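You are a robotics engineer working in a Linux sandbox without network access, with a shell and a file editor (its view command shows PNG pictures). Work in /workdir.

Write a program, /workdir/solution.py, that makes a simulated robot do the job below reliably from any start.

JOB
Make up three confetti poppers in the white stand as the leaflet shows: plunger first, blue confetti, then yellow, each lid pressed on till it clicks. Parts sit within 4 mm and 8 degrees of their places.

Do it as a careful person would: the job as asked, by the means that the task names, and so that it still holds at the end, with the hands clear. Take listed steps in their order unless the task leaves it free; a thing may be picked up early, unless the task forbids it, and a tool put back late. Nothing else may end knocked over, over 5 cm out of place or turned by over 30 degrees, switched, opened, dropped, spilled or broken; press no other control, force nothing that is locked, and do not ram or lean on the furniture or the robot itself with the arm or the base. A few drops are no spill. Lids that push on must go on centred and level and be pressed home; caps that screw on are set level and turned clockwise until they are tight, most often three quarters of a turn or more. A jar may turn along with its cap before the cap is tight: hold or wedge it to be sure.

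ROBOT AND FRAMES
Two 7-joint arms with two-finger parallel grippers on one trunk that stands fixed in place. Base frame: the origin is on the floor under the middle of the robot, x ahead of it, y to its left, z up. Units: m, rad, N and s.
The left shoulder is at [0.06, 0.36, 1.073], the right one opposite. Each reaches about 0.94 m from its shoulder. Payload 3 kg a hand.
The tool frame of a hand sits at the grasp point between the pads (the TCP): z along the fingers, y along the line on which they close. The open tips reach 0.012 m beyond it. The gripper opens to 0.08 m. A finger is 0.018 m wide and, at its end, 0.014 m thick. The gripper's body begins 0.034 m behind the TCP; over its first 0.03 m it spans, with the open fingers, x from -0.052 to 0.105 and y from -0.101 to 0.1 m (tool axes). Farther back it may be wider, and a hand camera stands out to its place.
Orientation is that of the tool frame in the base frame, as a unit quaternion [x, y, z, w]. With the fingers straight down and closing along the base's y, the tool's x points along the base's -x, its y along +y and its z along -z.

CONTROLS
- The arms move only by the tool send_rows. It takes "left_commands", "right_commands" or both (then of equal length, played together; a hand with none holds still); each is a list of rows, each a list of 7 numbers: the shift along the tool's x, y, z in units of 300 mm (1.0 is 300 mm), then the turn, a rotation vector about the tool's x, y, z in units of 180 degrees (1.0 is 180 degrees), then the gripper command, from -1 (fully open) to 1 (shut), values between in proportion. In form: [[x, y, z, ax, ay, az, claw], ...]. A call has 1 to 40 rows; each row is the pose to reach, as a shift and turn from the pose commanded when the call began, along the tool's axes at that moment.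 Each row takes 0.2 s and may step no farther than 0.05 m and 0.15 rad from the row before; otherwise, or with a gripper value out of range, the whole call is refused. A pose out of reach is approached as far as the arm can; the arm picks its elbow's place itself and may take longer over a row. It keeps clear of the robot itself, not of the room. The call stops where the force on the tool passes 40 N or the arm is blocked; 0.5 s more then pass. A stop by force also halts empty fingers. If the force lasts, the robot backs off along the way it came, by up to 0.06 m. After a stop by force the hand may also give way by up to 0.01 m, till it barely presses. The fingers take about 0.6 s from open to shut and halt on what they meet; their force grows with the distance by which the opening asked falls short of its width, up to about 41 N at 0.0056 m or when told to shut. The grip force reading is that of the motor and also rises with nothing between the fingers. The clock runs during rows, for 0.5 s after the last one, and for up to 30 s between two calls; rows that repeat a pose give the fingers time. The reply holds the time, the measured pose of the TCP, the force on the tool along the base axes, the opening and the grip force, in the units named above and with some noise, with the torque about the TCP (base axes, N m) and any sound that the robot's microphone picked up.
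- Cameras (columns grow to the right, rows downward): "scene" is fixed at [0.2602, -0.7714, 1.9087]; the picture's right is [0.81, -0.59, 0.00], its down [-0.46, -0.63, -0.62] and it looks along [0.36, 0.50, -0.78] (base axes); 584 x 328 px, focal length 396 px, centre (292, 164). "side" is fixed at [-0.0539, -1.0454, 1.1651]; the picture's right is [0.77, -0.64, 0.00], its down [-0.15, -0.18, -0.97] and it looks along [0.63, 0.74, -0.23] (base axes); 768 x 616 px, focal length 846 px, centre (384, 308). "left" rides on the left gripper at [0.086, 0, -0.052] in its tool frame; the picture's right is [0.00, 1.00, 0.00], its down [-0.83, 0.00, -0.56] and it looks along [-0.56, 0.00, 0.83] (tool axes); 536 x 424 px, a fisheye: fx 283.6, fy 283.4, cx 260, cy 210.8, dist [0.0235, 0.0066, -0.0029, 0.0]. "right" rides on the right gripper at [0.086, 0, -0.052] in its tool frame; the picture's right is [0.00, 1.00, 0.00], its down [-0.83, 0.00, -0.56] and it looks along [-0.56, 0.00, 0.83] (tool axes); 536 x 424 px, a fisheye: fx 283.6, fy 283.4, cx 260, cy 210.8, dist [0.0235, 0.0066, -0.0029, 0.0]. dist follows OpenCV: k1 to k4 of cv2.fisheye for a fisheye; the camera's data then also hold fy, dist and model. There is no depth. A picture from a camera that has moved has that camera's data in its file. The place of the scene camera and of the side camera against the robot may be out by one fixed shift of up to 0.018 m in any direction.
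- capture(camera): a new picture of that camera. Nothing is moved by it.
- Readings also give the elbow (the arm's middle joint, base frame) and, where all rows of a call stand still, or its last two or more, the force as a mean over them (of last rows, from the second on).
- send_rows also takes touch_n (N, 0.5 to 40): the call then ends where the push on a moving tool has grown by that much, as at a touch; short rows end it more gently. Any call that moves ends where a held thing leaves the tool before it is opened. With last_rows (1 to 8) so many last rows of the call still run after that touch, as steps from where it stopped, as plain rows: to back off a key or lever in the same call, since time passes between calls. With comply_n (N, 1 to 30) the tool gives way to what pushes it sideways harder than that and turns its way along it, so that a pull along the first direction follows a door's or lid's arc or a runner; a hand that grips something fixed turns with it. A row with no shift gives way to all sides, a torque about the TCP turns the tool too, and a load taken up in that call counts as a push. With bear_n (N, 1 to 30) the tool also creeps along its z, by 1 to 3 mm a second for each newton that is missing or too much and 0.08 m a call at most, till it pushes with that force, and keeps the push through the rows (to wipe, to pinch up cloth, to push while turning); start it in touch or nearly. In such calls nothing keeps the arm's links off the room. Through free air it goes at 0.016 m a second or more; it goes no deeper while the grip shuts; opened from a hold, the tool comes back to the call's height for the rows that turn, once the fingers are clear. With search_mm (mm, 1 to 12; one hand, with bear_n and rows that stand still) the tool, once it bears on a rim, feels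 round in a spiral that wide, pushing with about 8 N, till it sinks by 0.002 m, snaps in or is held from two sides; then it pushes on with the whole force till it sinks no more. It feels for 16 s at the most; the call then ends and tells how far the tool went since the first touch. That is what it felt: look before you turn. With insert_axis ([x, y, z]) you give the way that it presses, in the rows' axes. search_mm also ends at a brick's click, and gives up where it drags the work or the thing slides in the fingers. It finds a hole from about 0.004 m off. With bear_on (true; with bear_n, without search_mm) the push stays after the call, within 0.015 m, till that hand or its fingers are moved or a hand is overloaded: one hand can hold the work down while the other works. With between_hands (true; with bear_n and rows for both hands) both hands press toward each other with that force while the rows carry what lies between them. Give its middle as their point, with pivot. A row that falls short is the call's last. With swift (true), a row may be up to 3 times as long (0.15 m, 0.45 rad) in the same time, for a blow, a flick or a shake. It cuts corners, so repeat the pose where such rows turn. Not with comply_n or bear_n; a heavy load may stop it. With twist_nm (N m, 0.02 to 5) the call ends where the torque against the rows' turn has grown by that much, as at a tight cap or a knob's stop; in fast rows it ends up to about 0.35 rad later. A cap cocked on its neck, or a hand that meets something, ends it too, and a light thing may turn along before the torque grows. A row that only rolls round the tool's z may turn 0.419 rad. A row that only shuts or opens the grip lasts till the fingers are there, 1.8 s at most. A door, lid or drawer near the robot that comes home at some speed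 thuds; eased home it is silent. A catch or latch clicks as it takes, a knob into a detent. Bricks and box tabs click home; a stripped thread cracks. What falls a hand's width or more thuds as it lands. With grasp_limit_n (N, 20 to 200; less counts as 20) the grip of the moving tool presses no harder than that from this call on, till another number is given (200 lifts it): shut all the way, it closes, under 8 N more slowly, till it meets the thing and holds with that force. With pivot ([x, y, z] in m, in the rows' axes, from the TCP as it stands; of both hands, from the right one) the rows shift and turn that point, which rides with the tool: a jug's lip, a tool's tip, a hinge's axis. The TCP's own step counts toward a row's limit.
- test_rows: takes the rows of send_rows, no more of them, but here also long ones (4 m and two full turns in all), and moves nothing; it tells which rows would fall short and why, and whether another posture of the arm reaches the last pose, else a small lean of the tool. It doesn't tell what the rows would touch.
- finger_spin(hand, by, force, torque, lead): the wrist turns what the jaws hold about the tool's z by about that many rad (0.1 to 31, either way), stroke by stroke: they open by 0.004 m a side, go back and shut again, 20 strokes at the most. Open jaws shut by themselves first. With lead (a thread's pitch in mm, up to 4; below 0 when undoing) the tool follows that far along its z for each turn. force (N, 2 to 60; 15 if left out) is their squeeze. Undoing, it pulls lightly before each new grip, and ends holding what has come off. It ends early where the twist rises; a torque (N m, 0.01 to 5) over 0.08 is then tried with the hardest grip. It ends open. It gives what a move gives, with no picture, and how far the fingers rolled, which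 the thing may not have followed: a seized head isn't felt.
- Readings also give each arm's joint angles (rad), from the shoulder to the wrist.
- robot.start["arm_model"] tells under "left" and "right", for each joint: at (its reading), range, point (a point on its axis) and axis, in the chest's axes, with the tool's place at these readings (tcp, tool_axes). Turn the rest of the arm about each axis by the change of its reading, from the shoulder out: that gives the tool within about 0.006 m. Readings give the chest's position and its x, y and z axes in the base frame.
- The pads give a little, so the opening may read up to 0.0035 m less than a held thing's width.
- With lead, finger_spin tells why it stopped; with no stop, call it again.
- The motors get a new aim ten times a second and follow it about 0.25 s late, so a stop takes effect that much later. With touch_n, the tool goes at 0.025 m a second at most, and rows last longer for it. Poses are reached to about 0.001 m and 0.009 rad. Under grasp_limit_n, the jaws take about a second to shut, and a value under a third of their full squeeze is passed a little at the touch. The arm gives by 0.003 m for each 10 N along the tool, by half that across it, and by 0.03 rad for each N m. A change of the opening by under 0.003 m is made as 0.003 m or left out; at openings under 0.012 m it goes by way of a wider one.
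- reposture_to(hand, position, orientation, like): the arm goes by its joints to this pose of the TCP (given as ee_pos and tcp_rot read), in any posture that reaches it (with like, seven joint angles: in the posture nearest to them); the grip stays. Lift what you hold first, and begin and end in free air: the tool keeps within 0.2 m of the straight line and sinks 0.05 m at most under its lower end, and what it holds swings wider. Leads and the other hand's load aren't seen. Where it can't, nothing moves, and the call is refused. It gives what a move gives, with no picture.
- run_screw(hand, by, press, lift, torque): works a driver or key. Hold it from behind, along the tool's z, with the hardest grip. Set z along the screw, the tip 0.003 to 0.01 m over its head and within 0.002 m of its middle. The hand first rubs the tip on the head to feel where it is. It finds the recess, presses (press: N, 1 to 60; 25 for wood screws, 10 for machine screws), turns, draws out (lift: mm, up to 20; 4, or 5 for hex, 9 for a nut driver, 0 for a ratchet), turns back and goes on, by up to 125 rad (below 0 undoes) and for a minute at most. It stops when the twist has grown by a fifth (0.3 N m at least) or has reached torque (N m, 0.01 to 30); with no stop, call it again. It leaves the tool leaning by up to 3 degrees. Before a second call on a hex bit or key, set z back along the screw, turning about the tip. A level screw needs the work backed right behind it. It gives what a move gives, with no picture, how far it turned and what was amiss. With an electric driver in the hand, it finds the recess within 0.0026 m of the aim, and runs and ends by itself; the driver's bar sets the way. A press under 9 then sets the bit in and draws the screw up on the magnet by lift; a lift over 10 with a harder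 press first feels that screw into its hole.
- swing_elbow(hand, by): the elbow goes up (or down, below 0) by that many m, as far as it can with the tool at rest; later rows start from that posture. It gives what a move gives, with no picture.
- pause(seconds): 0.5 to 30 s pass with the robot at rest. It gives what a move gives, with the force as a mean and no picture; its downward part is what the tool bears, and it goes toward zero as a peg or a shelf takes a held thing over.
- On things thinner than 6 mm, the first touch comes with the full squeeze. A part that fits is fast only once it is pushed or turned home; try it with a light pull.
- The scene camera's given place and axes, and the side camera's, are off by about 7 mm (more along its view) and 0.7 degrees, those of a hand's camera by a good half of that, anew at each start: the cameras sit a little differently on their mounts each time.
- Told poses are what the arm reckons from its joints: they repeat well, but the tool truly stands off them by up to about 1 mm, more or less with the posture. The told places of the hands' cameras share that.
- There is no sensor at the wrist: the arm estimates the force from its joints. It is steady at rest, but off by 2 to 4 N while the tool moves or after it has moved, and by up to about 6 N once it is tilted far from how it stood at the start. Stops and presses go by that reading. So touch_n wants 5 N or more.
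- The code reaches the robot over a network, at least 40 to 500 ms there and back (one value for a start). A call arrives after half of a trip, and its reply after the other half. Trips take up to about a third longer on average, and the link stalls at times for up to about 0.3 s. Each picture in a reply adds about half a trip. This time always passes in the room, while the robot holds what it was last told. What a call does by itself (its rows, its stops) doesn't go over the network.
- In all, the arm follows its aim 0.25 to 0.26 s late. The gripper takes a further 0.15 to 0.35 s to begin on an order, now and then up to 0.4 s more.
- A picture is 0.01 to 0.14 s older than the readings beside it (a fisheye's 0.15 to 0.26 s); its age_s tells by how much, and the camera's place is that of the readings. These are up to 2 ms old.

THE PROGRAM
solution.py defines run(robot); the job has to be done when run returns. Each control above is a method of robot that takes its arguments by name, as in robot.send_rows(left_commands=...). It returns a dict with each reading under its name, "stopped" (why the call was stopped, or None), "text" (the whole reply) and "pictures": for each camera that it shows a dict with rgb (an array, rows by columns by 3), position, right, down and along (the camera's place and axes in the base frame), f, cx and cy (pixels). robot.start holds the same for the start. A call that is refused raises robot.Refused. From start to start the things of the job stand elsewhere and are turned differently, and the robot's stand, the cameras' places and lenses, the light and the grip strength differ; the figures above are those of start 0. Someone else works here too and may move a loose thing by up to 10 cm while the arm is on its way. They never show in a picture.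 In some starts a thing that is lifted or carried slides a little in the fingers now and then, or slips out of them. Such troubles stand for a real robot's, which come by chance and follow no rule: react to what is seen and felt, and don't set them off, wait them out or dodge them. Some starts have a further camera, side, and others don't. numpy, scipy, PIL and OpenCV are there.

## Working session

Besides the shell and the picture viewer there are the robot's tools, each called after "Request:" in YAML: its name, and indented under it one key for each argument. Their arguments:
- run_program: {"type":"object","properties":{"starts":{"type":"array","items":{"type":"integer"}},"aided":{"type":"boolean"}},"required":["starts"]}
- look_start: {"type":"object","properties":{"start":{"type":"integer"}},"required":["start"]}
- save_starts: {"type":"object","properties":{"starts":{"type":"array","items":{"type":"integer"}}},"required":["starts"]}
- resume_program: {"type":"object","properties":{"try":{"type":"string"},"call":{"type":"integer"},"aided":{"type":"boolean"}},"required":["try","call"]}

Start 0 reads:
clock: 0.0
left_ee_pos: [0.627, 0.2279, 1.0231]
left_tcp_rot: [0.0, 1.0, 0.0, 0.0]
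left_contact_force: [0.0, 0.0, 0.0]
left_moment: [0.0, 0.0, 0.0]
left_opening: 0.0801
left_finger_force: 0.1
left_joint angles: [0.134, 0.15, 0.098, 2.005, -0.017, 0.988, 0.241]
left_elbow: [0.186, 0.3348, 1.3731]
right_ee_pos: [0.487, -0.2332, 1.0718]
right_tcp_rot: [0.0, 1.0, 0.0, 0.0]
right_contact_force: [0.0, 0.0, 0.0]
right_moment: [0.0, 0.0, 0.0]
right_opening: 0.0801
right_finger_force: 0.0
right_joint angles: [0.14, -0.309, 0.141, 2.4, 0.049, 1.049, 0.25]
right_elbow: [0.0401, -0.351, 1.3989]
chest position: [-0.0001, -0.0, 1.073]
chest axes: [[1.0, 0.0, 0.0], [0.0, 1.0, 0.0], [0.0, 0.0, 1.0]]
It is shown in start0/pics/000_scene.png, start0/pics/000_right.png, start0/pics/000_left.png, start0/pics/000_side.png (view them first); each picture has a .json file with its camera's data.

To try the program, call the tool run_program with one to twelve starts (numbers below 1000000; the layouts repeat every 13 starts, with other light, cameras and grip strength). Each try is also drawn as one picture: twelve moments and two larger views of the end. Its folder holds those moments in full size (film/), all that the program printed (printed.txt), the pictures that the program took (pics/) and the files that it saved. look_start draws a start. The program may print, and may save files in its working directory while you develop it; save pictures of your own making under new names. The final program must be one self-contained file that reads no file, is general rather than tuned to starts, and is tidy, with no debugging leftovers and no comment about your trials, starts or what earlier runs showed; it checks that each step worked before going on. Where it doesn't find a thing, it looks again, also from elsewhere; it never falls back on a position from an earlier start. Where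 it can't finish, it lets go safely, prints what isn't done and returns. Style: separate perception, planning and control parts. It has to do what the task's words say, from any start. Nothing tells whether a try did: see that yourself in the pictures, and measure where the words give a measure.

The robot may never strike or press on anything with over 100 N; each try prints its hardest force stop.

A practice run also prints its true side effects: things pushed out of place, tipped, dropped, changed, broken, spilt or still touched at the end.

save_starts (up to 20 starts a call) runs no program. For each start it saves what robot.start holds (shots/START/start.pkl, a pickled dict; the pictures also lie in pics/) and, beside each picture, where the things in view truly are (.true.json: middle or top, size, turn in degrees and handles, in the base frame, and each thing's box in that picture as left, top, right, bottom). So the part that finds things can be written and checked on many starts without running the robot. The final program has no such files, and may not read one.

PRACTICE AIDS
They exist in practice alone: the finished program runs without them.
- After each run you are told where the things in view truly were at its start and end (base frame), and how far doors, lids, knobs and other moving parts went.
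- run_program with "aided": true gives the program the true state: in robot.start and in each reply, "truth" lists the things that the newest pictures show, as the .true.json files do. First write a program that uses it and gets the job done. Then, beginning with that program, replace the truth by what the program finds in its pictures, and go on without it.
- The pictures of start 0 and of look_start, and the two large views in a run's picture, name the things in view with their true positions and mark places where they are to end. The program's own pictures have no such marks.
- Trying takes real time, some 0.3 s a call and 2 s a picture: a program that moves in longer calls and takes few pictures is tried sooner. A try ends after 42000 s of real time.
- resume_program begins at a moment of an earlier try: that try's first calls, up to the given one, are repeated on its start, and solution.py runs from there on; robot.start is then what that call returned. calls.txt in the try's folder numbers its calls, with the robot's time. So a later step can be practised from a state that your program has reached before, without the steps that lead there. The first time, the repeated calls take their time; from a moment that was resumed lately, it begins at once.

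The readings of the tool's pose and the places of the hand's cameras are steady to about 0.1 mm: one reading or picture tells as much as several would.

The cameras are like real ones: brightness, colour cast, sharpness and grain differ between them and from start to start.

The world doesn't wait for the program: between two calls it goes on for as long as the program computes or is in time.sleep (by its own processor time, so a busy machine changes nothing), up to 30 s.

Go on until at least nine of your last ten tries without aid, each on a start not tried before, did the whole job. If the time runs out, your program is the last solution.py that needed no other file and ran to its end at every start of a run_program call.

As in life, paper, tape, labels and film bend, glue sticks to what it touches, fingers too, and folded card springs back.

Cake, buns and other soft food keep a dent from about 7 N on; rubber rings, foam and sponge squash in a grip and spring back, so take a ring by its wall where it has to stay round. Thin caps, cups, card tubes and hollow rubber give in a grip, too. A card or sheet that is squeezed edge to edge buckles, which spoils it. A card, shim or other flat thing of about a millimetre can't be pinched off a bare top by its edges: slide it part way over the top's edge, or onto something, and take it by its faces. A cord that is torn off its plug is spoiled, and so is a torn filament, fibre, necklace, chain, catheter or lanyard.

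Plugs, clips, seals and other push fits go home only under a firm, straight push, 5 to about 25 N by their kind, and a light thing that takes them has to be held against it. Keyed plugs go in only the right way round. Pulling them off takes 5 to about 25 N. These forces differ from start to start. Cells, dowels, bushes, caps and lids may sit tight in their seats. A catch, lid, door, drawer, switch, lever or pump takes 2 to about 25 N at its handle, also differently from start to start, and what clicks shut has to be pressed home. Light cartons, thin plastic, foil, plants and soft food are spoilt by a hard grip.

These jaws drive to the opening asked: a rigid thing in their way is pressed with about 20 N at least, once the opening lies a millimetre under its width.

```bash
cd /workdir; ls -laR . | head -60; cat start0/pics/*.json; nproc; free -g; python3 -c "import cv2, scipy, numpy; print(cv2.__version__, scipy.__version__, numpy.__version__)"
```

```text
.:
total 16
drwxr-xr-x  4 agent agent 4096 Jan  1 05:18 .
drwxr-xr-x 22 root  root  4096 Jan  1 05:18 ..
drwxr-xr-x  2 agent agent 4096 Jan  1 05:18 pics
drwxr-xr-x  3 agent agent 4096 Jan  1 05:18 start0

./pics:
total 8
drwxr-xr-x 2 agent agent 4096 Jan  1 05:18 .
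drwxr-xr-x 4 agent agent 4096 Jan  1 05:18 ..

./start0:
total 12
drwxr-xr-x 3 agent agent 4096 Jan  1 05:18 .
drwxr-xr-x 4 agent agent 4096 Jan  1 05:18 ..
drwxr-xr-x 2 agent agent 4096 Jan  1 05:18 pics

./start0/pics:
total 1640
drwxr-xr-x 2 agent agent   4096 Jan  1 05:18 .
drwxr-xr-x 3 agent agent   4096 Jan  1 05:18 ..
-rw-r--r-- 1 agent agent    266 Jan  1  1970 000_left.json
-rw-r--r-- 1 agent agent 326693 Jan  1  1970 000_left.png
-rw-r--r-- 1 agent agent    269 Jan  1  1970 000_right.json
-rw-r--r-- 1 agent agent 331794 Jan  1  1970 000_right.png
-rw-r--r-- 1 agent agent    196 Jan  1  1970 000_scene.json
-rw-r--r-- 1 agent agent 303108 Jan  1  1970 000_scene.png
-rw-r--r-- 1 agent agent    200 Jan  1  1970 000_side.json
-rw-r--r-- 1 agent agent 682887 Jan  1  1970 000_side.png
{"position": [0.5409, 0.2279, 1.0753], "right": [-0.0, 1.0, 0.0002], "down": [0.8281, -0.0001, 0.5606], "along": [0.5606, 0.0001, -0.8281], "f": 283.6, "cx": 260.0, "cy": 210.8, "fy": 283.4, "dist": [0.0235, 0.0066, -0.0029, 0.0], "model": "fisheye", "age_s": 0.241}{"position": [0.3993, -0.2339, 1.1228], "right": [0.0005, 1.0, -0.0001], "down": [0.8279, -0.0004, 0.561], "along": [0.561, -0.0004, -0.8279], "f": 283.6, "cx": 260.0, "cy": 210.8, "fy": 283.4, "dist": [0.0235, 0.0066, -0.0029, 0.0], "model": "fisheye", "age_s": 0.208}{"position": [0.2602, -0.7714, 1.9087], "right": [0.8091, -0.5876, 0.0], "down": [-0.461, -0.6348, -0.62], "along": [0.3643, 0.5017, -0.7846], "f": 396.5, "cx": 292.0, "cy": 164.0, "age_s": 0.047}{"position": [-0.0539, -1.0454, 1.1651], "right": [0.7655, -0.6435, 0.0], "down": [-0.1507, -0.1793, -0.9722], "along": [0.6256, 0.7442, -0.2342], "f": 846.2, "cx": 384.0, "cy": 308.0, "age_s": 0.039}2
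               total        used        free      shared  buff/cache   available
Mem:               3           0           3           0           0           3
Swap:              0           0           0
4.12.0 1.16.1 2.3.5
```

View /workdir/start0/pics/000_scene.png

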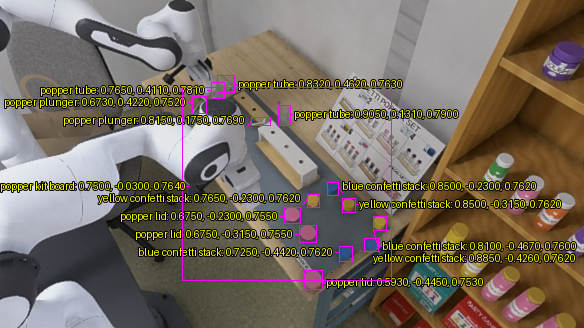

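View /workdir/start0/pics/000_right.png

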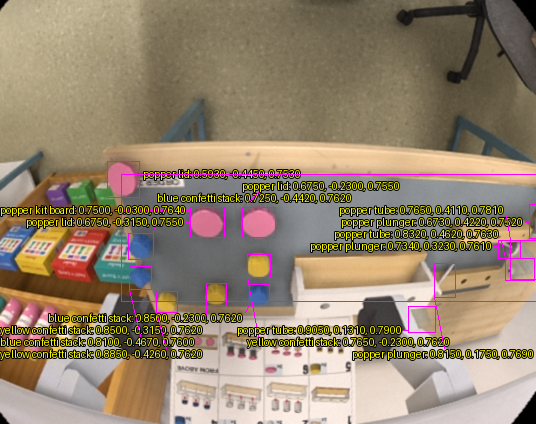

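View /workdir/start0/pics/000_left.png

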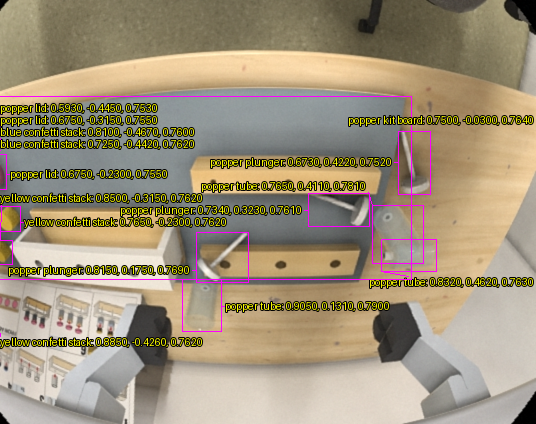

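View /workdir/start0/pics/000_side.png

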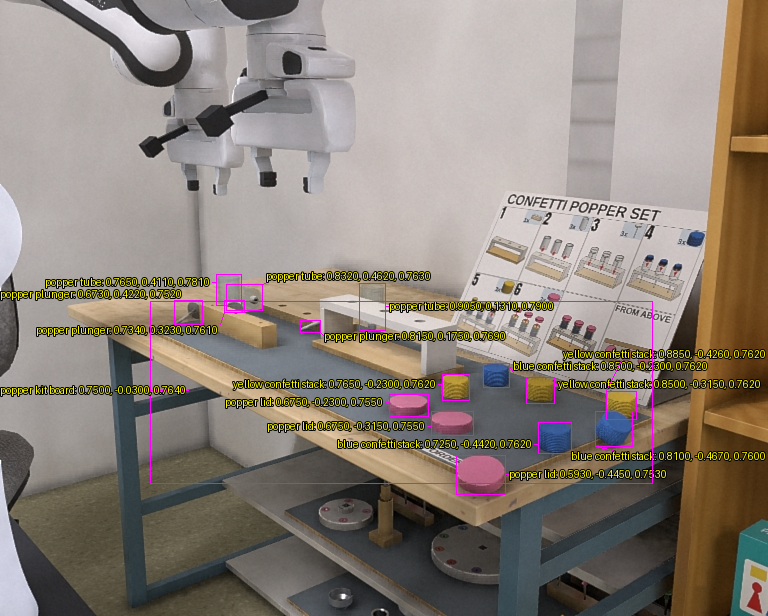

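Request:
save_starts:
  starts: [0,1,2,3,4,5,6,7,8,9,10,11,12]

```text
shots/0: start.pkl, pics/000_scene.true.json, pics/000_right.true.json, pics/000_left.true.json, pics/000_side.true.json
shots/1: start.pkl, pics/000_scene.true.json, pics/000_right.true.json, pics/000_left.true.json, pics/000_side.true.json
shots/2: start.pkl, pics/000_scene.true.json, pics/000_right.true.json, pics/000_left.true.json, pics/000_side.true.json
shots/3: start.pkl, pics/000_scene.true.json, pics/000_right.true.json, pics/000_left.true.json, pics/000_side.true.json
shots/4: start.pkl, pics/000_scene.true.json, pics/000_right.true.json, pics/000_left.true.json, pics/000_side.true.json
shots/5: start.pkl, pics/000_scene.true.json, pics/000_right.true.json, pics/000_left.true.json, pics/000_side.true.json
shots/6: start.pkl, pics/000_scene.true.json, pics/000_right.true.json, pics/000_left.true.json, pics/000_side.true.json
shots/7: start.pkl, pics/000_scene.true.json, pics/000_right.true.json, pics/000_left.true.json, pics/000_side.true.json
shots/8: start.pkl, pics/000_scene.true.json, pics/000_right.true.json, pics/000_left.true.json, pics/000_side.true.json
shots/9: start.pkl, pics/000_scene.true.json, pics/000_right.true.json, pics/000_left.true.json, pics/000_side.true.json
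shots/10: start.pkl, pics/000_scene.true.json, pics/000_right.true.json, pics/000_left.true.json, pics/000_side.true.json
shots/11: start.pkl, pics/000_scene.true.json, pics/000_right.true.json, pics/000_left.true.json, pics/000_side.true.json
shots/12: start.pkl, pics/000_scene.true.json, pics/000_right.true.json, pics/000_left.true.json, pics/000_side.true.json
```

```bash
cd /workdir; ls shots/0 shots/0/pics; cat shots/0/pics/000_scene.true.json; echo; python3 -c "
import pickle
d=pickle.load(open('shots/0/start.pkl','rb'))
for k,v in d.items():
    if k!='pictures': print(k, v)
for k,v in d['pictures'].items():
    print(k,{a:b for a,b in v.items() if a!='rgb'}, v['rgb'].shape)
"
```

```text
shots/0:
pics
start.pkl

shots/0/pics:
000_left.json
000_left.png
000_left.true.json
000_right.json
000_right.png
000_right.true.json
000_scene.json
000_scene.png
000_scene.true.json
000_side.json
000_side.png
000_side.true.json
{"time_s": 0.0, "things": [{"name": "popper tube", "centre": [0.832, 0.462, 0.763], "size": [0.047, 0.047, 0.083], "yaw": -180.0, "tilt": 90, "foot_top_z": [0.734, 0.791], "box": [217, 75, 234, 92]}, {"name": "popper plunger", "centre": [0.673, 0.422, 0.752], "size": [0.04, 0.04, 0.081], "yaw": 111.0, "tilt": 77, "foot_top_z": [0.72, 0.784], "box": [192, 96, 206, 113]}, {"name": "blue confetti stack", "centre": [0.85, -0.23, 0.762], "size": [0.039, 0.038, 0.026], "yaw": -90.0, "tilt": 0, "foot_top_z": [0.749, 0.775], "box": [327, 182, 338, 195]}, {"name": "yellow confetti stack", "centre": [0.85, -0.315, 0.762], "size": [0.039, 0.038, 0.026], "yaw": -90.0, "tilt": 0, "foot_top_z": [0.749, 0.775], "box": [342, 198, 355, 212]}, {"name": "popper tube", "centre": [0.765, 0.411, 0.781], "size": [0.047, 0.047, 0.083], "yaw": 74.0, "tilt": 0, "foot_top_z": [0.74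, 0.823], "box": [211, 82, 224, 98]}, {"name": "popper plunger", "centre": [0.734, 0.323, 0.761], "size": [0.04, 0.04, 0.081], "yaw": 162.0, "tilt": 77, "foot_top_z": [0.729, 0.793]}, {"name": "blue confetti stack", "centre": [0.725, -0.442, 0.762], "size": [0.039, 0.038, 0.026], "yaw": -131.0, "tilt": 0, "foot_top_z": [0.749, 0.775], "box": [339, 246, 352, 261]}, {"name": "yellow confetti stack", "centre": [0.765, -0.23, 0.762], "size": [0.039, 0.038, 0.026], "yaw": -90.0, "tilt": 0, "foot_top_z": [0.749, 0.775], "box": [307, 194, 319, 207]}, {"name": "popper tube", "centre": [0.905, 0.131, 0.79], "size": [0.047, 0.047, 0.083], "yaw": -55.0, "tilt": 0, "foot_top_z": [0.749, 0.832], "box": [278, 105, 290, 125]}, {"name": "popper plunger", "centre": [0.815, 0.175, 0.769], "size": [0.04, 0.04, 0.081], "yaw": 83.0, "tilt": 64, "foot_top_z": [0.727, 0.81], "box": [251, 117, 270, 125]}, {"name": "blue confetti stack", "centre": [0.81, -0.467, 0.76], "size": [0.039, 0.038, 0.026], "yaw": 46.0, "tilt": 28, "foot_top_z": [0.736, 0.784], "box": [364, 238, 378, 251]}, {"name": "yellow confetti stack", "centre": [0.885, -0.426, 0.762], "size": [0.039, 0.038, 0.026], "yaw": 154.0, "tilt": 0, "foot_top_z": [0.749, 0.775], "box": [373, 216, 386, 230]}, {"name": "popper lid", "centre": [0.675, -0.23, 0.755], "size": [0.054, 0.054, 0.012], "yaw": -90.0, "tilt": 0, "foot_top_z": [0.749, 0.761], "box": [284, 207, 300, 223]}, {"name": "popper lid", "centre": [0.675, -0.315, 0.755], "size": [0.054, 0.054, 0.012], "yaw": -90.0, "tilt": 0, "foot_top_z": [0.749, 0.761], "box": [299, 225, 316, 242]}, {"name": "popper lid", "centre": [0.593, -0.445, 0.753], "size": [0.054, 0.054, 0.012], "yaw": -129.0, "tilt": 15, "foot_top_z": [0.738, 0.768], "box": [304, 270, 322, 289]}, {"name": "popper kit board",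 "centre": [0.75, -0.03, 0.764], "size": [0.86, 0.32, 0.049], "yaw": -90.0, "tilt": 0, "foot_top_z": [0.74, 0.789], "box": [182, 87, 391, 280]}]}
stopped None
text clock: 0.0
left_ee_pos: [0.627, 0.2279, 1.0231]
left_tcp_rot: [0.0, 1.0, 0.0, 0.0]
left_contact_force: [0.0, 0.0, 0.0]
left_moment: [0.0, 0.0, 0.0]
left_opening: 0.0801
left_finger_force: 0.1
left_joint angles: [0.134, 0.15, 0.098, 2.005, -0.017, 0.988, 0.241]
left_elbow: [0.186, 0.3348, 1.3731]
right_ee_pos: [0.487, -0.2332, 1.0718]
right_tcp_rot: [0.0, 1.0, 0.0, 0.0]
right_contact_force: [0.0, 0.0, 0.0]
right_moment: [0.0, 0.0, 0.0]
right_opening: 0.0801
right_finger_force: 0.0
right_joint angles: [0.14, -0.309, 0.141, 2.4, 0.049, 1.049, 0.25]
right_elbow: [0.0401, -0.351, 1.3989]
chest position: [-0.0001, -0.0, 1.073]
chest axes: [[1.0, 0.0, 0.0], [0.0, 1.0, 0.0], [0.0, 0.0, 1.0]]
clock 0.0
left_ee_pos [0.627, 0.2279, 1.0231]
left_tcp_rot [0.0, 1.0, 0.0, 0.0]
left_contact_force [0.0, 0.0, 0.0]
left_moment [0.0, 0.0, 0.0]
left_opening 0.0801
left_finger_force 0.1
left_joint angles [0.134, 0.15, 0.098, 2.005, -0.017, 0.988, 0.241]
left_elbow [0.186, 0.3348, 1.3731]
right_ee_pos [0.487, -0.2332, 1.0718]
right_tcp_rot [0.0, 1.0, 0.0, 0.0]
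right_contact_force [0.0, 0.0, 0.0]
right_moment [0.0, 0.0, 0.0]
right_opening 0.0801
right_finger_force 0.0
right_joint angles [0.14, -0.309, 0.141, 2.4, 0.049, 1.049, 0.25]
right_elbow [0.0401, -0.351, 1.3989]
chest position [-0.0001, -0.0, 1.073]
chest axes [[1.0, 0.0, 0.0], [0.0, 1.0, 0.0], [0.0, 0.0, 1.0]]
arm_model {'left': {'at': [0.13422, 0.15027, 0.09774, 2.00538, -0.01728, 0.98716, 0.24051], 'range': [[-2.86234, 2.86234], [-1.72788, 1.72788], [-2.86234, 2.86234], [0.10472, 3.03687], [-2.86234, 2.86234], [-0.57596, 3.12414], [-3.64774, 2.07694]], 'point': [[0.06, 0.36, 0.0], [0.06, 0.36, 0.0], [0.1069, 0.3537, 0.3124], [0.1863, 0.3348, 0.3001], [0.5419, 0.2491, 0.1572], [0.5419, 0.2491, 0.1572], [0.6273, 0.2281, 0.0501]], 'axis': [[0.0, 0.0, -1.0], [0.1338, 0.991, 0.0], [-0.1484, 0.02, -0.9887], [0.2288, 0.9734, -0.0146], [-0.8102, 0.1987, 0.5515], [0.2381, 0.9712, -0.0002], [0.0005, 0.0, 1.0]], 'slides': [False, False, False, False, False, False, False], 'tcp': [0.6272, 0.2281, -0.0499], 'tool_axes': [[-1.0, -0.0001, 0.0005], [-0.0001, 1.0, 0.0], [-0.0005, 0.0, -1.0]]}, 'right': {'at': [0.13963, -0.30875, 0.14102, 2.39913, 0.04922, 1.04929, 0.24958], 'range': [[-2.86234, 2.86234], [-1.72788, 1.72788], [-2.86234, 2.86234], [0.10472, 3.03687], [-2.86234, 2.86234], [-0.57596, 3.12414], [-3.64774, 2.07694]], 'point': [[0.06, -0.36, 0.0], [0.06, -0.36, 0.0], [-0.0351, -0.3734, 0.3011], [0.0404, -0.3511, 0.3259], [0.4018, -0.2548, 0.2059], [0.4018, -0.2548, 0.2059], [0.487, -0.2331, 0.0989]], 'axis': [[0.0, 0.0, 1.0], [-0.1391, 0.9903, 0.0], [-0.3009, -0.0423, 0.9527], [-0.2703, 0.9618, -0.0427], [0.8401, 0.214, -0.4985], [-0.2468, 0.9691, 0.0], [-0.0003, -0.0001, -1.0]], 'slides': [False, False, False, False, False, False, False], 'tcp': [0.487, -0.2331, -0.0011], 'tool_axes':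 [[-1.0, 0.0002, 0.0003], [0.0002, 1.0, -0.0001], [-0.0003, -0.0001, -1.0]]}}
scene {'position': array([ 0.2602, -0.7714,  1.9087]), 'right': array([ 0.8091, -0.5876,  0.    ]), 'down': array([-0.461 , -0.6348, -0.62  ]), 'along': array([ 0.3643,  0.5017, -0.7846]), 'f': 396.5, 'cx': 292.0, 'cy': 164.0, 'age_s': 0.047} (328, 584, 3)
right {'position': array([ 0.3993, -0.2339,  1.1228]), 'right': array([ 5.e-04,  1.e+00, -1.e-04]), 'down': array([ 8.279e-01, -4.000e-04,  5.610e-01]), 'along': array([ 5.610e-01, -4.000e-04, -8.279e-01]), 'f': 283.6, 'cx': 260.0, 'cy': 210.8, 'fy': 283.4, 'dist': array([ 0.0235,  0.0066, -0.0029,  0.    ]), 'model': 'fisheye', 'age_s': 0.208} (424, 536, 3)
left {'position': array([0.5409, 0.2279, 1.0753]), 'right': array([-0.e+00,  1.e+00,  2.e-04]), 'down': array([ 8.281e-01, -1.000e-04,  5.606e-01]), 'along': array([ 5.606e-01,  1.000e-04, -8.281e-01]), 'f': 283.6, 'cx': 260.0, 'cy': 210.8, 'fy': 283.4, 'dist': array([ 0.0235,  0.0066, -0.0029,  0.    ]), 'model': 'fisheye', 'age_s': 0.241} (424, 536, 3)
side {'position': array([-0.0539, -1.0454,  1.1651]), 'right': array([ 0.7655, -0.6435,  0.    ]), 'down': array([-0.1507, -0.1793, -0.9722]), 'along': array([ 0.6256,  0.7442, -0.2342]), 'f': 846.2, 'cx': 384.0, 'cy': 308.0, 'age_s': 0.039} (616, 768, 3)
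```

```bash
cd /workdir; cat > tabl.py <<'E'
import json,glob,sys,os
for s in map(int,sys.argv[1:]):
    th={}
    for f in sorted(glob.glob(f'shots/{s}/pics/*.true.json')):
        for t in json.load(open(f))['things']:
            th[(t['name'],tuple(t['centre']))]=t
    print('---',s,[os.path.basename(f)[4:-4] for f in glob.glob(f'shots/{s}/pics/*.png')])
    for k in sorted(th):
        t=th[k]; print('  ',t['name'].replace('popper ','').replace(' confetti stack',''),t['centre'],t['size'],t['yaw'],t['tilt'])
E
python3 tabl.py 1 2 3 4 5 6
```

```text
--- 1 ['scene', 'left', 'right', 'side']
   blue [0.765, -0.265, 0.762] [0.039, 0.038, 0.026] -90.0 0
   blue [0.777, -0.377, 0.762] [0.039, 0.038, 0.026] -39.0 0
   blue [0.85, -0.18, 0.762] [0.039, 0.038, 0.026] -90.0 0
   kit board [0.75, 0.02, 0.764] [0.86, 0.32, 0.049] -90.0 0
   lid [0.593, -0.399, 0.752] [0.054, 0.054, 0.012] 51.0 14
   lid [0.675, -0.265, 0.755] [0.054, 0.054, 0.012] -90.0 0
   lid [0.675, -0.18, 0.755] [0.054, 0.054, 0.012] -90.0 0
   plunger [0.585, 0.217, 0.756] [0.04, 0.04, 0.081] 145.0 70
   plunger [0.669, 0.425, 0.761] [0.04, 0.04, 0.081] -79.0 77
   plunger [0.772, 0.471, 0.752] [0.04, 0.04, 0.081] 121.0 77
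   tube [0.626, 0.321, 0.79] [0.047, 0.047, 0.083] -163.0 0
   tube [0.638, 0.066, 0.79] [0.047, 0.047, 0.083] -58.0 0
   tube [0.759, 0.28, 0.79] [0.047, 0.047, 0.083] -174.0 0
   yellow [0.765, -0.18, 0.762] [0.039, 0.038, 0.026] -90.0 0
   yellow [0.85, -0.35, 0.762] [0.039, 0.038, 0.026] -90.0 0
   yellow [0.85, -0.265, 0.762] [0.039, 0.038, 0.026] -90.0 0
--- 2 ['scene', 'left', 'right', 'side']
   blue [0.726, -0.417, 0.76] [0.039, 0.038, 0.026] -134.0 30
   blue [0.765, -0.265, 0.762] [0.039, 0.038, 0.026] -90.0 0
   blue [0.812, -0.409, 0.762] [0.039, 0.038, 0.026] 31.0 0
   kit board [0.75, 0.02, 0.764] [0.86, 0.32, 0.049] -90.0 0
   lid [0.642, -0.391, 0.755] [0.054, 0.054, 0.012] 15.0 0
   lid [0.675, -0.265, 0.755] [0.054, 0.054, 0.012] -90.0 0
   lid [0.675, -0.18, 0.755] [0.054, 0.054, 0.012] -90.0 0
   plunger [0.628, 0.319, 0.761] [0.04, 0.04, 0.081] -158.0 77
   plunger [0.781, 0.239, 0.769] [0.04, 0.04, 0.081] -76.0 89
   plunger [0.818, 0.531, 0.752] [0.04, 0.04, 0.081] 155.0 77
   tube [0.624, 0.224, 0.79] [0.047, 0.047, 0.083] 122.0 0
   tube [0.628, 0.466, 0.781] [0.047, 0.047, 0.083] 44.0 0
   tube [0.788, 0.393, 0.79] [0.047, 0.047, 0.083] 51.0 0
   yellow [0.765, -0.18, 0.762] [0.039, 0.038, 0.026] -90.0 0
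   yellow [0.85, -0.265, 0.762] [0.039, 0.038, 0.026] -90.0 0
   yellow [0.886, -0.417, 0.76] [0.039, 0.038, 0.026] -104.0 31
--- 3 ['scene', 'left', 'right', 'side']
   blue [0.75, -0.406, 0.762] [0.039, 0.038, 0.026] -57.0 0
   blue [0.765, -0.265, 0.762] [0.039, 0.038, 0.026] -90.0 0
   blue [0.85, -0.18, 0.762] [0.039, 0.038, 0.026] -90.0 0
   kit board [0.75, 0.02, 0.764] [0.86, 0.32, 0.049] -90.0 0
   lid [0.643, -0.385, 0.755] [0.054, 0.054, 0.012] -119.0 0
   lid [0.675, -0.265, 0.755] [0.054, 0.054, 0.012] -90.0 0
   lid [0.675, -0.18, 0.755] [0.054, 0.054, 0.012] -90.0 0
   plunger [0.648, 0.225, 0.761] [0.04, 0.04, 0.081] 10.0 77
   plunger [0.674, 0.423, 0.761] [0.04, 0.04, 0.081] -53.0 77
   plunger [0.732, 0.311, 0.761] [0.04, 0.04, 0.081] 24.0 77
   tube [0.643, 0.321, 0.79] [0.047, 0.047, 0.083] 137.0 0
   tube [0.693, -0.06, 0.79] [0.047, 0.047, 0.083] -153.0 0
   tube [0.844, 0.531, 0.763] [0.047, 0.047, 0.083] -8.0 90
   yellow [0.765, -0.18, 0.762] [0.039, 0.038, 0.026] -90.0 0
   yellow [0.85, -0.35, 0.762] [0.039, 0.038, 0.026] -90.0 0
   yellow [0.85, -0.265, 0.762] [0.039, 0.038, 0.026] -90.0 0
--- 4 ['scene', 'left', 'right', 'side']
   blue [0.74, -0.376, 0.762] [0.039, 0.038, 0.026] -7.0 0
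   blue [0.765, -0.265, 0.762] [0.039, 0.038, 0.026] -90.0 0
   blue [0.85, -0.18, 0.762] [0.039, 0.038, 0.026] -90.0 0
   kit board [0.75, 0.02, 0.764] [0.86, 0.32, 0.049] -90.0 0
   lid [0.675, -0.35, 0.755] [0.054, 0.054, 0.012] -90.0 0
   lid [0.675, -0.18, 0.755] [0.054, 0.054, 0.012] -90.0 0
   lid [0.811, -0.377, 0.755] [0.054, 0.054, 0.012] 5.0 0
   plunger [0.606, 0.281, 0.756] [0.04, 0.04, 0.081] -100.0 84
   plunger [0.622, 0.366, 0.761] [0.04, 0.04, 0.081] 130.0 77
   plunger [0.698, 0.422, 0.761] [0.04, 0.04, 0.081] -101.0 77
   tube [0.619, 0.076, 0.79] [0.047, 0.047, 0.083] 34.0 0
   tube [0.756, 0.287, 0.772] [0.047, 0.047, 0.083] -82.0 90
   tube [0.77, 0.419, 0.79] [0.047, 0.047, 0.083] 97.0 0
   yellow [0.765, -0.18, 0.762] [0.039, 0.038, 0.026] -90.0 0
   yellow [0.85, -0.265, 0.762] [0.039, 0.038, 0.026] -90.0 0
   yellow [0.877, -0.385, 0.762] [0.039, 0.038, 0.026] 9.0 0
--- 5 ['scene', 'left', 'right', 'side']
   blue [0.765, -0.265, 0.762] [0.039, 0.038, 0.026] -90.0 0
   blue [0.785, -0.4, 0.762] [0.039, 0.038, 0.026] 106.0 0
   blue [0.85, -0.18, 0.762] [0.039, 0.038, 0.026] -90.0 0
   kit board [0.75, 0.02, 0.764] [0.86, 0.32, 0.049] -90.0 0
   lid [0.675, -0.35, 0.755] [0.054, 0.054, 0.012] -90.0 0
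   lid [0.675, -0.265, 0.755] [0.054, 0.054, 0.012] -90.0 0
   lid [0.675, -0.18, 0.755] [0.054, 0.054, 0.012] -90.0 0
   plunger [0.627, 0.405, 0.761] [0.04, 0.04, 0.081] 111.0 77
   plunger [0.72, 0.371, 0.761] [0.04, 0.04, 0.081] 169.0 77
   plunger [0.767, 0.265, 0.761] [0.04, 0.04, 0.081] -37.0 77
   tube [0.641, 0.147, 0.79] [0.047, 0.047, 0.083] 160.0 0
   tube [0.765, 0.546, 0.763] [0.047, 0.047, 0.083] 172.0 90
   tube [0.845, 0.305, 0.793] [0.047, 0.047, 0.083] -90.0 0
   yellow [0.606, -0.382, 0.762] [0.039, 0.038, 0.026] -91.0 0
   yellow [0.765, -0.18, 0.762] [0.039, 0.038, 0.026] -90.0 0
   yellow [0.85, -0.265, 0.762] [0.039, 0.038, 0.026] -90.0 0
--- 6 ['scene', 'left', 'right', 'side']
   blue [0.605, -0.335, 0.762] [0.039, 0.038, 0.026] 134.0 0
   blue [0.737, -0.357, 0.762] [0.039, 0.038, 0.026] -167.0 0
   blue [0.765, -0.215, 0.762] [0.039, 0.038, 0.026] -90.0 0
   kit board [0.75, 0.07, 0.764] [0.86, 0.32, 0.049] -90.0 0
   lid [0.675, -0.3, 0.755] [0.054, 0.054, 0.012] -90.0 0
   lid [0.675, -0.215, 0.755] [0.054, 0.054, 0.012] -90.0 0
   lid [0.675, -0.13, 0.755] [0.054, 0.054, 0.012] -90.0 0
   plunger [0.602, 0.277, 0.757] [0.04, 0.04, 0.081] 127.0 71
   plunger [0.673, 0.552, 0.752] [0.04, 0.04, 0.081] 59.0 77
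   plunger [0.72, 0.335, 0.761] [0.04, 0.04, 0.081] 16.0 77
   tube [0.626, 0.435, 0.79] [0.047, 0.047, 0.083] 128.0 0
   tube [0.702, 0.188, 0.79] [0.047, 0.047, 0.083] 144.0 0
   tube [0.794, 0.46, 0.79] [0.047, 0.047, 0.083] 46.0 0
   yellow [0.765, -0.13, 0.762] [0.039, 0.038, 0.026] -90.0 0
   yellow [0.821, -0.32, 0.762] [0.039, 0.038, 0.026] 6.0 0
   yellow [0.908, -0.359, 0.762] [0.039, 0.038, 0.026] 135.0 0
```

```bash
cd /workdir; mkdir -p v; python3 -c "
import cv2,numpy as np
im=cv2.imread('shots/0/pics/000_side.png')
cv2.imwrite('v/a.png',cv2.resize(im[170:500,420:730],None,fx=3.5,fy=3.5,interpolation=cv2.INTER_CUBIC))
im=cv2.imread('shots/0/pics/000_left.png')
cv2.imwrite('v/b.png',cv2.resize(im[60:400,0:480],None,fx=2.5,fy=2.5,interpolation=cv2.INTER_CUBIC))
"
```

```text
(no output)
```

View /workdir/v/a.png

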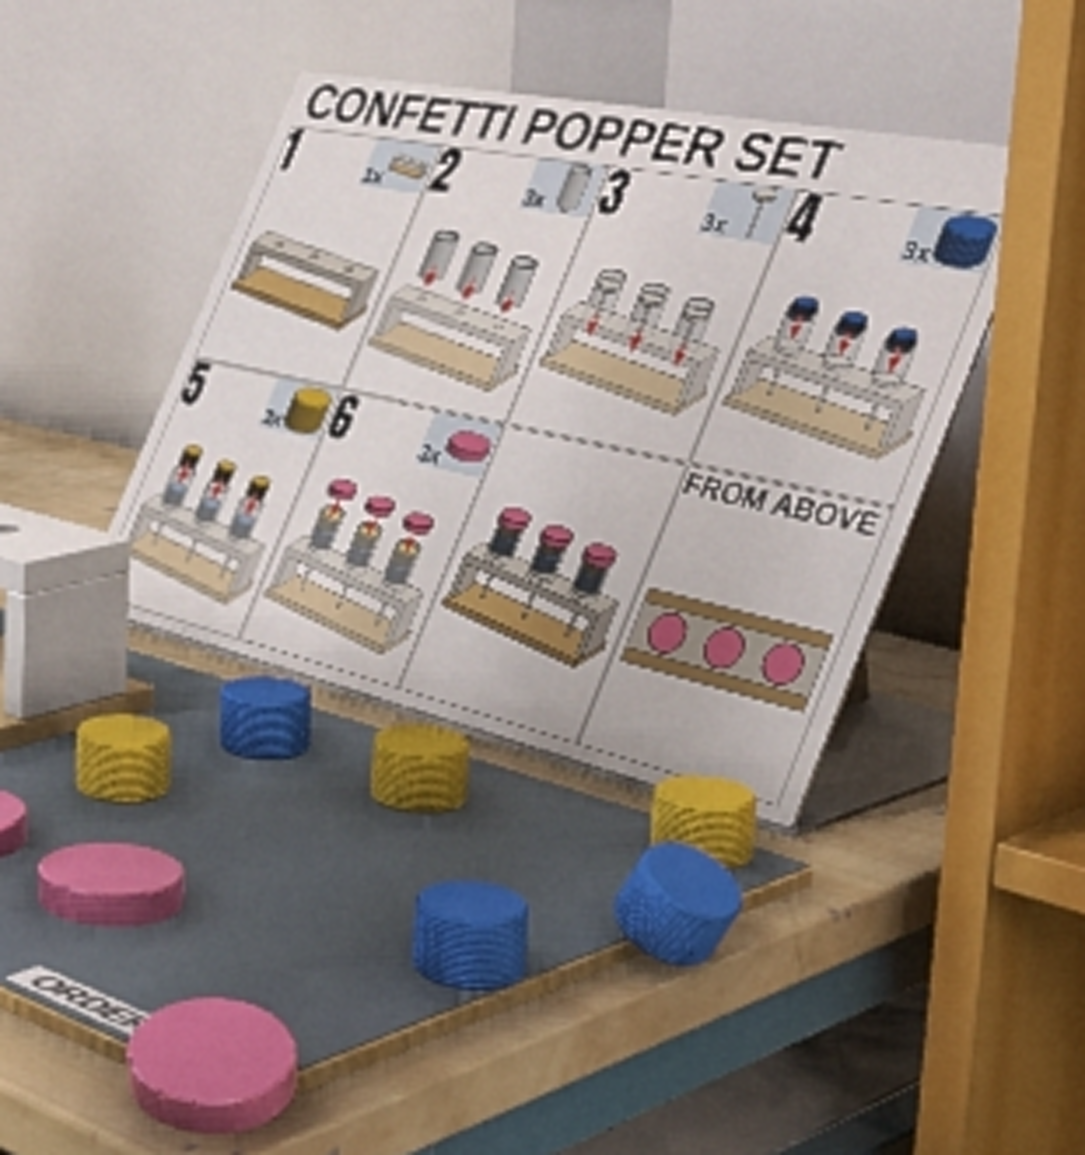

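View /workdir/v/b.png

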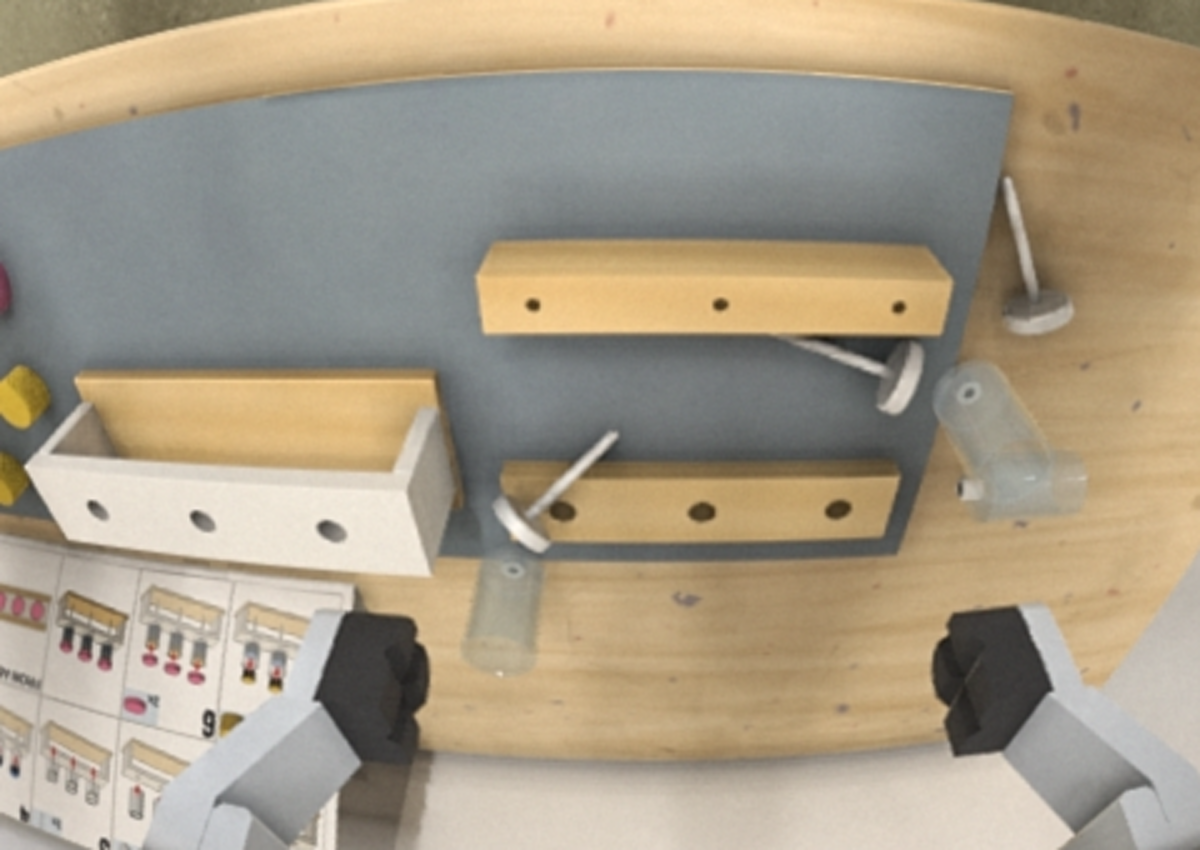

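```bash
cd /workdir; python3 tabl.py 7 8 9 10 11 12; python3 -c "
import cv2,numpy as np
for nm,cam in (('L','left'),('R','right')):
  for k,ss in enumerate(([1,2,3,4,5,6],[7,8,9,10,11,12])):
    ims=[cv2.imread(f'shots/{s}/pics/000_{cam}.png') for s in ss]
    ims=[cv2.resize(i,(536,424)) for i in ims]
    for i,s in zip(ims,ss): cv2.putText(i,str(s),(10,30),0,1,(0,0,255),2)
    cv2.imwrite(f'v/{nm}{k}.png',np.vstack([np.hstack(ims[:3]),np.hstack(ims[3:])]))
"
```

```text
--- 7 ['scene', 'left', 'right', 'side']
   blue [0.765, -0.3, 0.762] [0.039, 0.038, 0.026] -90.0 0
   blue [0.765, -0.215, 0.762] [0.039, 0.038, 0.026] -90.0 0
   blue [0.85, -0.13, 0.762] [0.039, 0.038, 0.026] -90.0 0
   lid [0.662, -0.332, 0.755] [0.054, 0.054, 0.012] -26.0 0
   lid [0.675, -0.215, 0.755] [0.054, 0.054, 0.012] -90.0 0
   lid [0.675, -0.13, 0.755] [0.054, 0.054, 0.012] -90.0 0
   plunger [0.663, 0.283, 0.779] [0.04, 0.04, 0.081] 84.0 44
   plunger [0.663, 0.345, 0.779] [0.04, 0.04, 0.081] 66.0 44
   plunger [0.809, 0.393, 0.768] [0.04, 0.04, 0.081] -23.0 89
   tube [0.764, 0.254, 0.79] [0.047, 0.047, 0.083] -175.0 0
   tube [0.783, 0.469, 0.79] [0.047, 0.047, 0.083] -2.0 0
   tube [0.849, 0.508, 0.781] [0.047, 0.047, 0.083] -77.0 0
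   yellow [0.798, -0.357, 0.762] [0.039, 0.038, 0.026] -27.0 0
   yellow [0.85, -0.3, 0.762] [0.039, 0.038, 0.026] -90.0 0
   yellow [0.908, -0.357, 0.762] [0.039, 0.038, 0.026] -171.0 0
--- 8 ['scene', 'left', 'right', 'side']
   blue [0.765, -0.25, 0.762] [0.039, 0.038, 0.026] -90.0 0
   blue [0.765, -0.165, 0.762] [0.039, 0.038, 0.026] -90.0 0
   blue [0.85, -0.08, 0.762] [0.039, 0.038, 0.026] -90.0 0
   kit board [0.75, 0.12, 0.764] [0.86, 0.32, 0.049] -90.0 0
   lid [0.675, -0.165, 0.755] [0.054, 0.054, 0.012] -90.0 0
   lid [0.675, -0.08, 0.755] [0.054, 0.054, 0.012] -90.0 0
   lid [0.696, -0.292, 0.755] [0.054, 0.054, 0.012] -13.0 0
   plunger [0.608, 0.602, 0.752] [0.04, 0.04, 0.081] 166.0 77
   plunger [0.656, 0.444, 0.761] [0.04, 0.04, 0.081] -175.0 77
   plunger [0.802, 0.342, 0.761] [0.04, 0.04, 0.081] -16.0 77
   tube [0.625, 0.096, 0.79] [0.047, 0.047, 0.083] 66.0 0
   tube [0.76, 0.489, 0.79] [0.047, 0.047, 0.083] -62.0 0
   tube [0.866, 0.622, 0.763] [0.047, 0.047, 0.083] 0.0 90
   yellow [0.765, -0.08, 0.762] [0.039, 0.038, 0.026] -90.0 0
   yellow [0.837, -0.309, 0.762] [0.039, 0.038, 0.026] 117.0 0
   yellow [0.85, -0.165, 0.762] [0.039, 0.038, 0.026] -90.0 0
--- 9 ['scene', 'left', 'right', 'side']
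   blue [0.765, -0.25, 0.762] [0.039, 0.038, 0.026] -90.0 0
   blue [0.765, -0.165, 0.762] [0.039, 0.038, 0.026] -90.0 0
   blue [0.85, -0.08, 0.762] [0.039, 0.038, 0.026] -90.0 0
   kit board [0.75, 0.12, 0.764] [0.86, 0.32, 0.049] -90.0 0
   lid [0.669, -0.293, 0.755] [0.054, 0.054, 0.012] -120.0 0
   lid [0.675, -0.165, 0.755] [0.054, 0.054, 0.012] -90.0 0
   lid [0.675, -0.08, 0.755] [0.054, 0.054, 0.012] -90.0 0
   plunger [0.624, 0.35, 0.761] [0.04, 0.04, 0.081] 106.0 76
   plunger [0.728, 0.491, 0.761] [0.04, 0.04, 0.081] 150.0 77
   plunger [0.768, 0.614, 0.752] [0.04, 0.04, 0.081] -33.0 77
   tube [0.622, 0.258, 0.79] [0.047, 0.047, 0.083] 16.0 0
   tube [0.622, 0.548, 0.79] [0.047, 0.047, 0.083] 152.0 0
   tube [0.756, 0.398, 0.772] [0.047, 0.047, 0.083] 92.0 90
   yellow [0.765, -0.08, 0.762] [0.039, 0.038, 0.026] -90.0 0
   yellow [0.85, -0.25, 0.762] [0.039, 0.038, 0.026] -90.0 0
   yellow [0.85, -0.165, 0.762] [0.039, 0.038, 0.026] -90.0 0
--- 10 ['scene', 'left', 'right', 'side']
   blue [0.598, -0.401, 0.762] [0.039, 0.038, 0.026] 14.0 0
   blue [0.765, -0.265, 0.762] [0.039, 0.038, 0.026] -90.0 0
   blue [0.85, -0.18, 0.762] [0.039, 0.038, 0.026] -90.0 0
   kit board [0.75, 0.02, 0.764] [0.86, 0.32, 0.049] -90.0 0
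   lid [0.675, -0.265, 0.755] [0.054, 0.054, 0.012] -90.0 0
   lid [0.675, -0.18, 0.755] [0.054, 0.054, 0.012] -90.0 0
   lid [0.694, -0.39, 0.755] [0.054, 0.054, 0.012] 64.0 0
   plunger [0.611, 0.24, 0.759] [0.04, 0.04, 0.081] 126.0 74
   plunger [0.626, 0.377, 0.761] [0.04, 0.04, 0.081] 170.0 77
   plunger [0.739, 0.278, 0.761] [0.04, 0.04, 0.081] 169.0 77
   tube [0.631, -0.018, 0.79] [0.047, 0.047, 0.083] -141.0 0
   tube [0.756, 0.39, 0.772] [0.047, 0.047, 0.083] 81.0 90
   tube [0.765, 0.469, 0.781] [0.047, 0.047, 0.083] -3.0 0
   yellow [0.765, -0.18, 0.762] [0.039, 0.038, 0.026] -90.0 0
   yellow [0.84, -0.371, 0.762] [0.039, 0.038, 0.026] 174.0 0
   yellow [0.85, -0.265, 0.762] [0.039, 0.038, 0.026] -90.0 0
--- 11 ['scene', 'left', 'right', 'side']
   blue [0.765, -0.265, 0.762] [0.039, 0.038, 0.026] -90.0 0
   blue [0.778, -0.393, 0.762] [0.039, 0.038, 0.026] -165.0 0
   blue [0.85, -0.18, 0.762] [0.039, 0.038, 0.026] -90.0 0
   kit board [0.75, 0.02, 0.764] [0.86, 0.32, 0.049] -90.0 0
   lid [0.675, -0.35, 0.755] [0.054, 0.054, 0.012] -90.0 0
   lid [0.675, -0.265, 0.755] [0.054, 0.054, 0.012] -90.0 0
   lid [0.675, -0.18, 0.755] [0.054, 0.054, 0.012] -90.0 0
   plunger [0.594, 0.24, 0.756] [0.04, 0.04, 0.081] -67.0 84
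   plunger [0.734, 0.252, 0.761] [0.04, 0.04, 0.081] -11.0 77
   plunger [0.832, 0.474, 0.756] [0.04, 0.04, 0.081] -42.0 70
   tube [0.613, 0.154, 0.79] [0.047, 0.047, 0.083] -144.0 0
   tube [0.631, 0.47, 0.781] [0.047, 0.047, 0.083] -4.0 0
   tube [0.726, 0.462, 0.781] [0.047, 0.047, 0.083] 16.0 0
   yellow [0.765, -0.18, 0.762] [0.039, 0.038, 0.026] -90.0 0
   yellow [0.85, -0.265, 0.762] [0.039, 0.038, 0.026] -90.0 0
   yellow [0.858, -0.393, 0.762] [0.039, 0.038, 0.026] -116.0 0
--- 12 ['scene', 'left', 'right', 'side']
   blue [0.765, -0.4, 0.762] [0.039, 0.038, 0.026] -90.0 0
   blue [0.765, -0.315, 0.762] [0.039, 0.038, 0.026] -90.0 0
   blue [0.85, -0.23, 0.762] [0.039, 0.038, 0.026] -90.0 0
   kit board [0.75, -0.03, 0.764] [0.86, 0.32, 0.049] -90.0 0
   lid [0.675, -0.4, 0.755] [0.054, 0.054, 0.012] -90.0 0
   lid [0.675, -0.315, 0.755] [0.054, 0.054, 0.012] -90.0 0
   lid [0.675, -0.23, 0.755] [0.054, 0.054, 0.012] -90.0 0
   plunger [0.629, 0.38, 0.761] [0.04, 0.04, 0.081] 113.0 77
   plunger [0.632, 0.172, 0.761] [0.04, 0.04, 0.081] 157.0 77
   plunger [0.748, 0.232, 0.761] [0.04, 0.04, 0.081] -155.0 77
   tube [0.653, -0.034, 0.79] [0.047, 0.047, 0.083] -11.0 0
   tube [0.756, 0.331, 0.772] [0.047, 0.047, 0.083] 97.0 90
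   tube [0.845, 0.255, 0.793] [0.047, 0.047, 0.083] -90.0 0
   yellow [0.765, -0.23, 0.762] [0.039, 0.038, 0.026] -90.0 0
   yellow [0.822, -0.452, 0.762] [0.039, 0.038, 0.026] -13.0 0
   yellow [0.85, -0.315, 0.762] [0.039, 0.038, 0.026] -90.0 0
```

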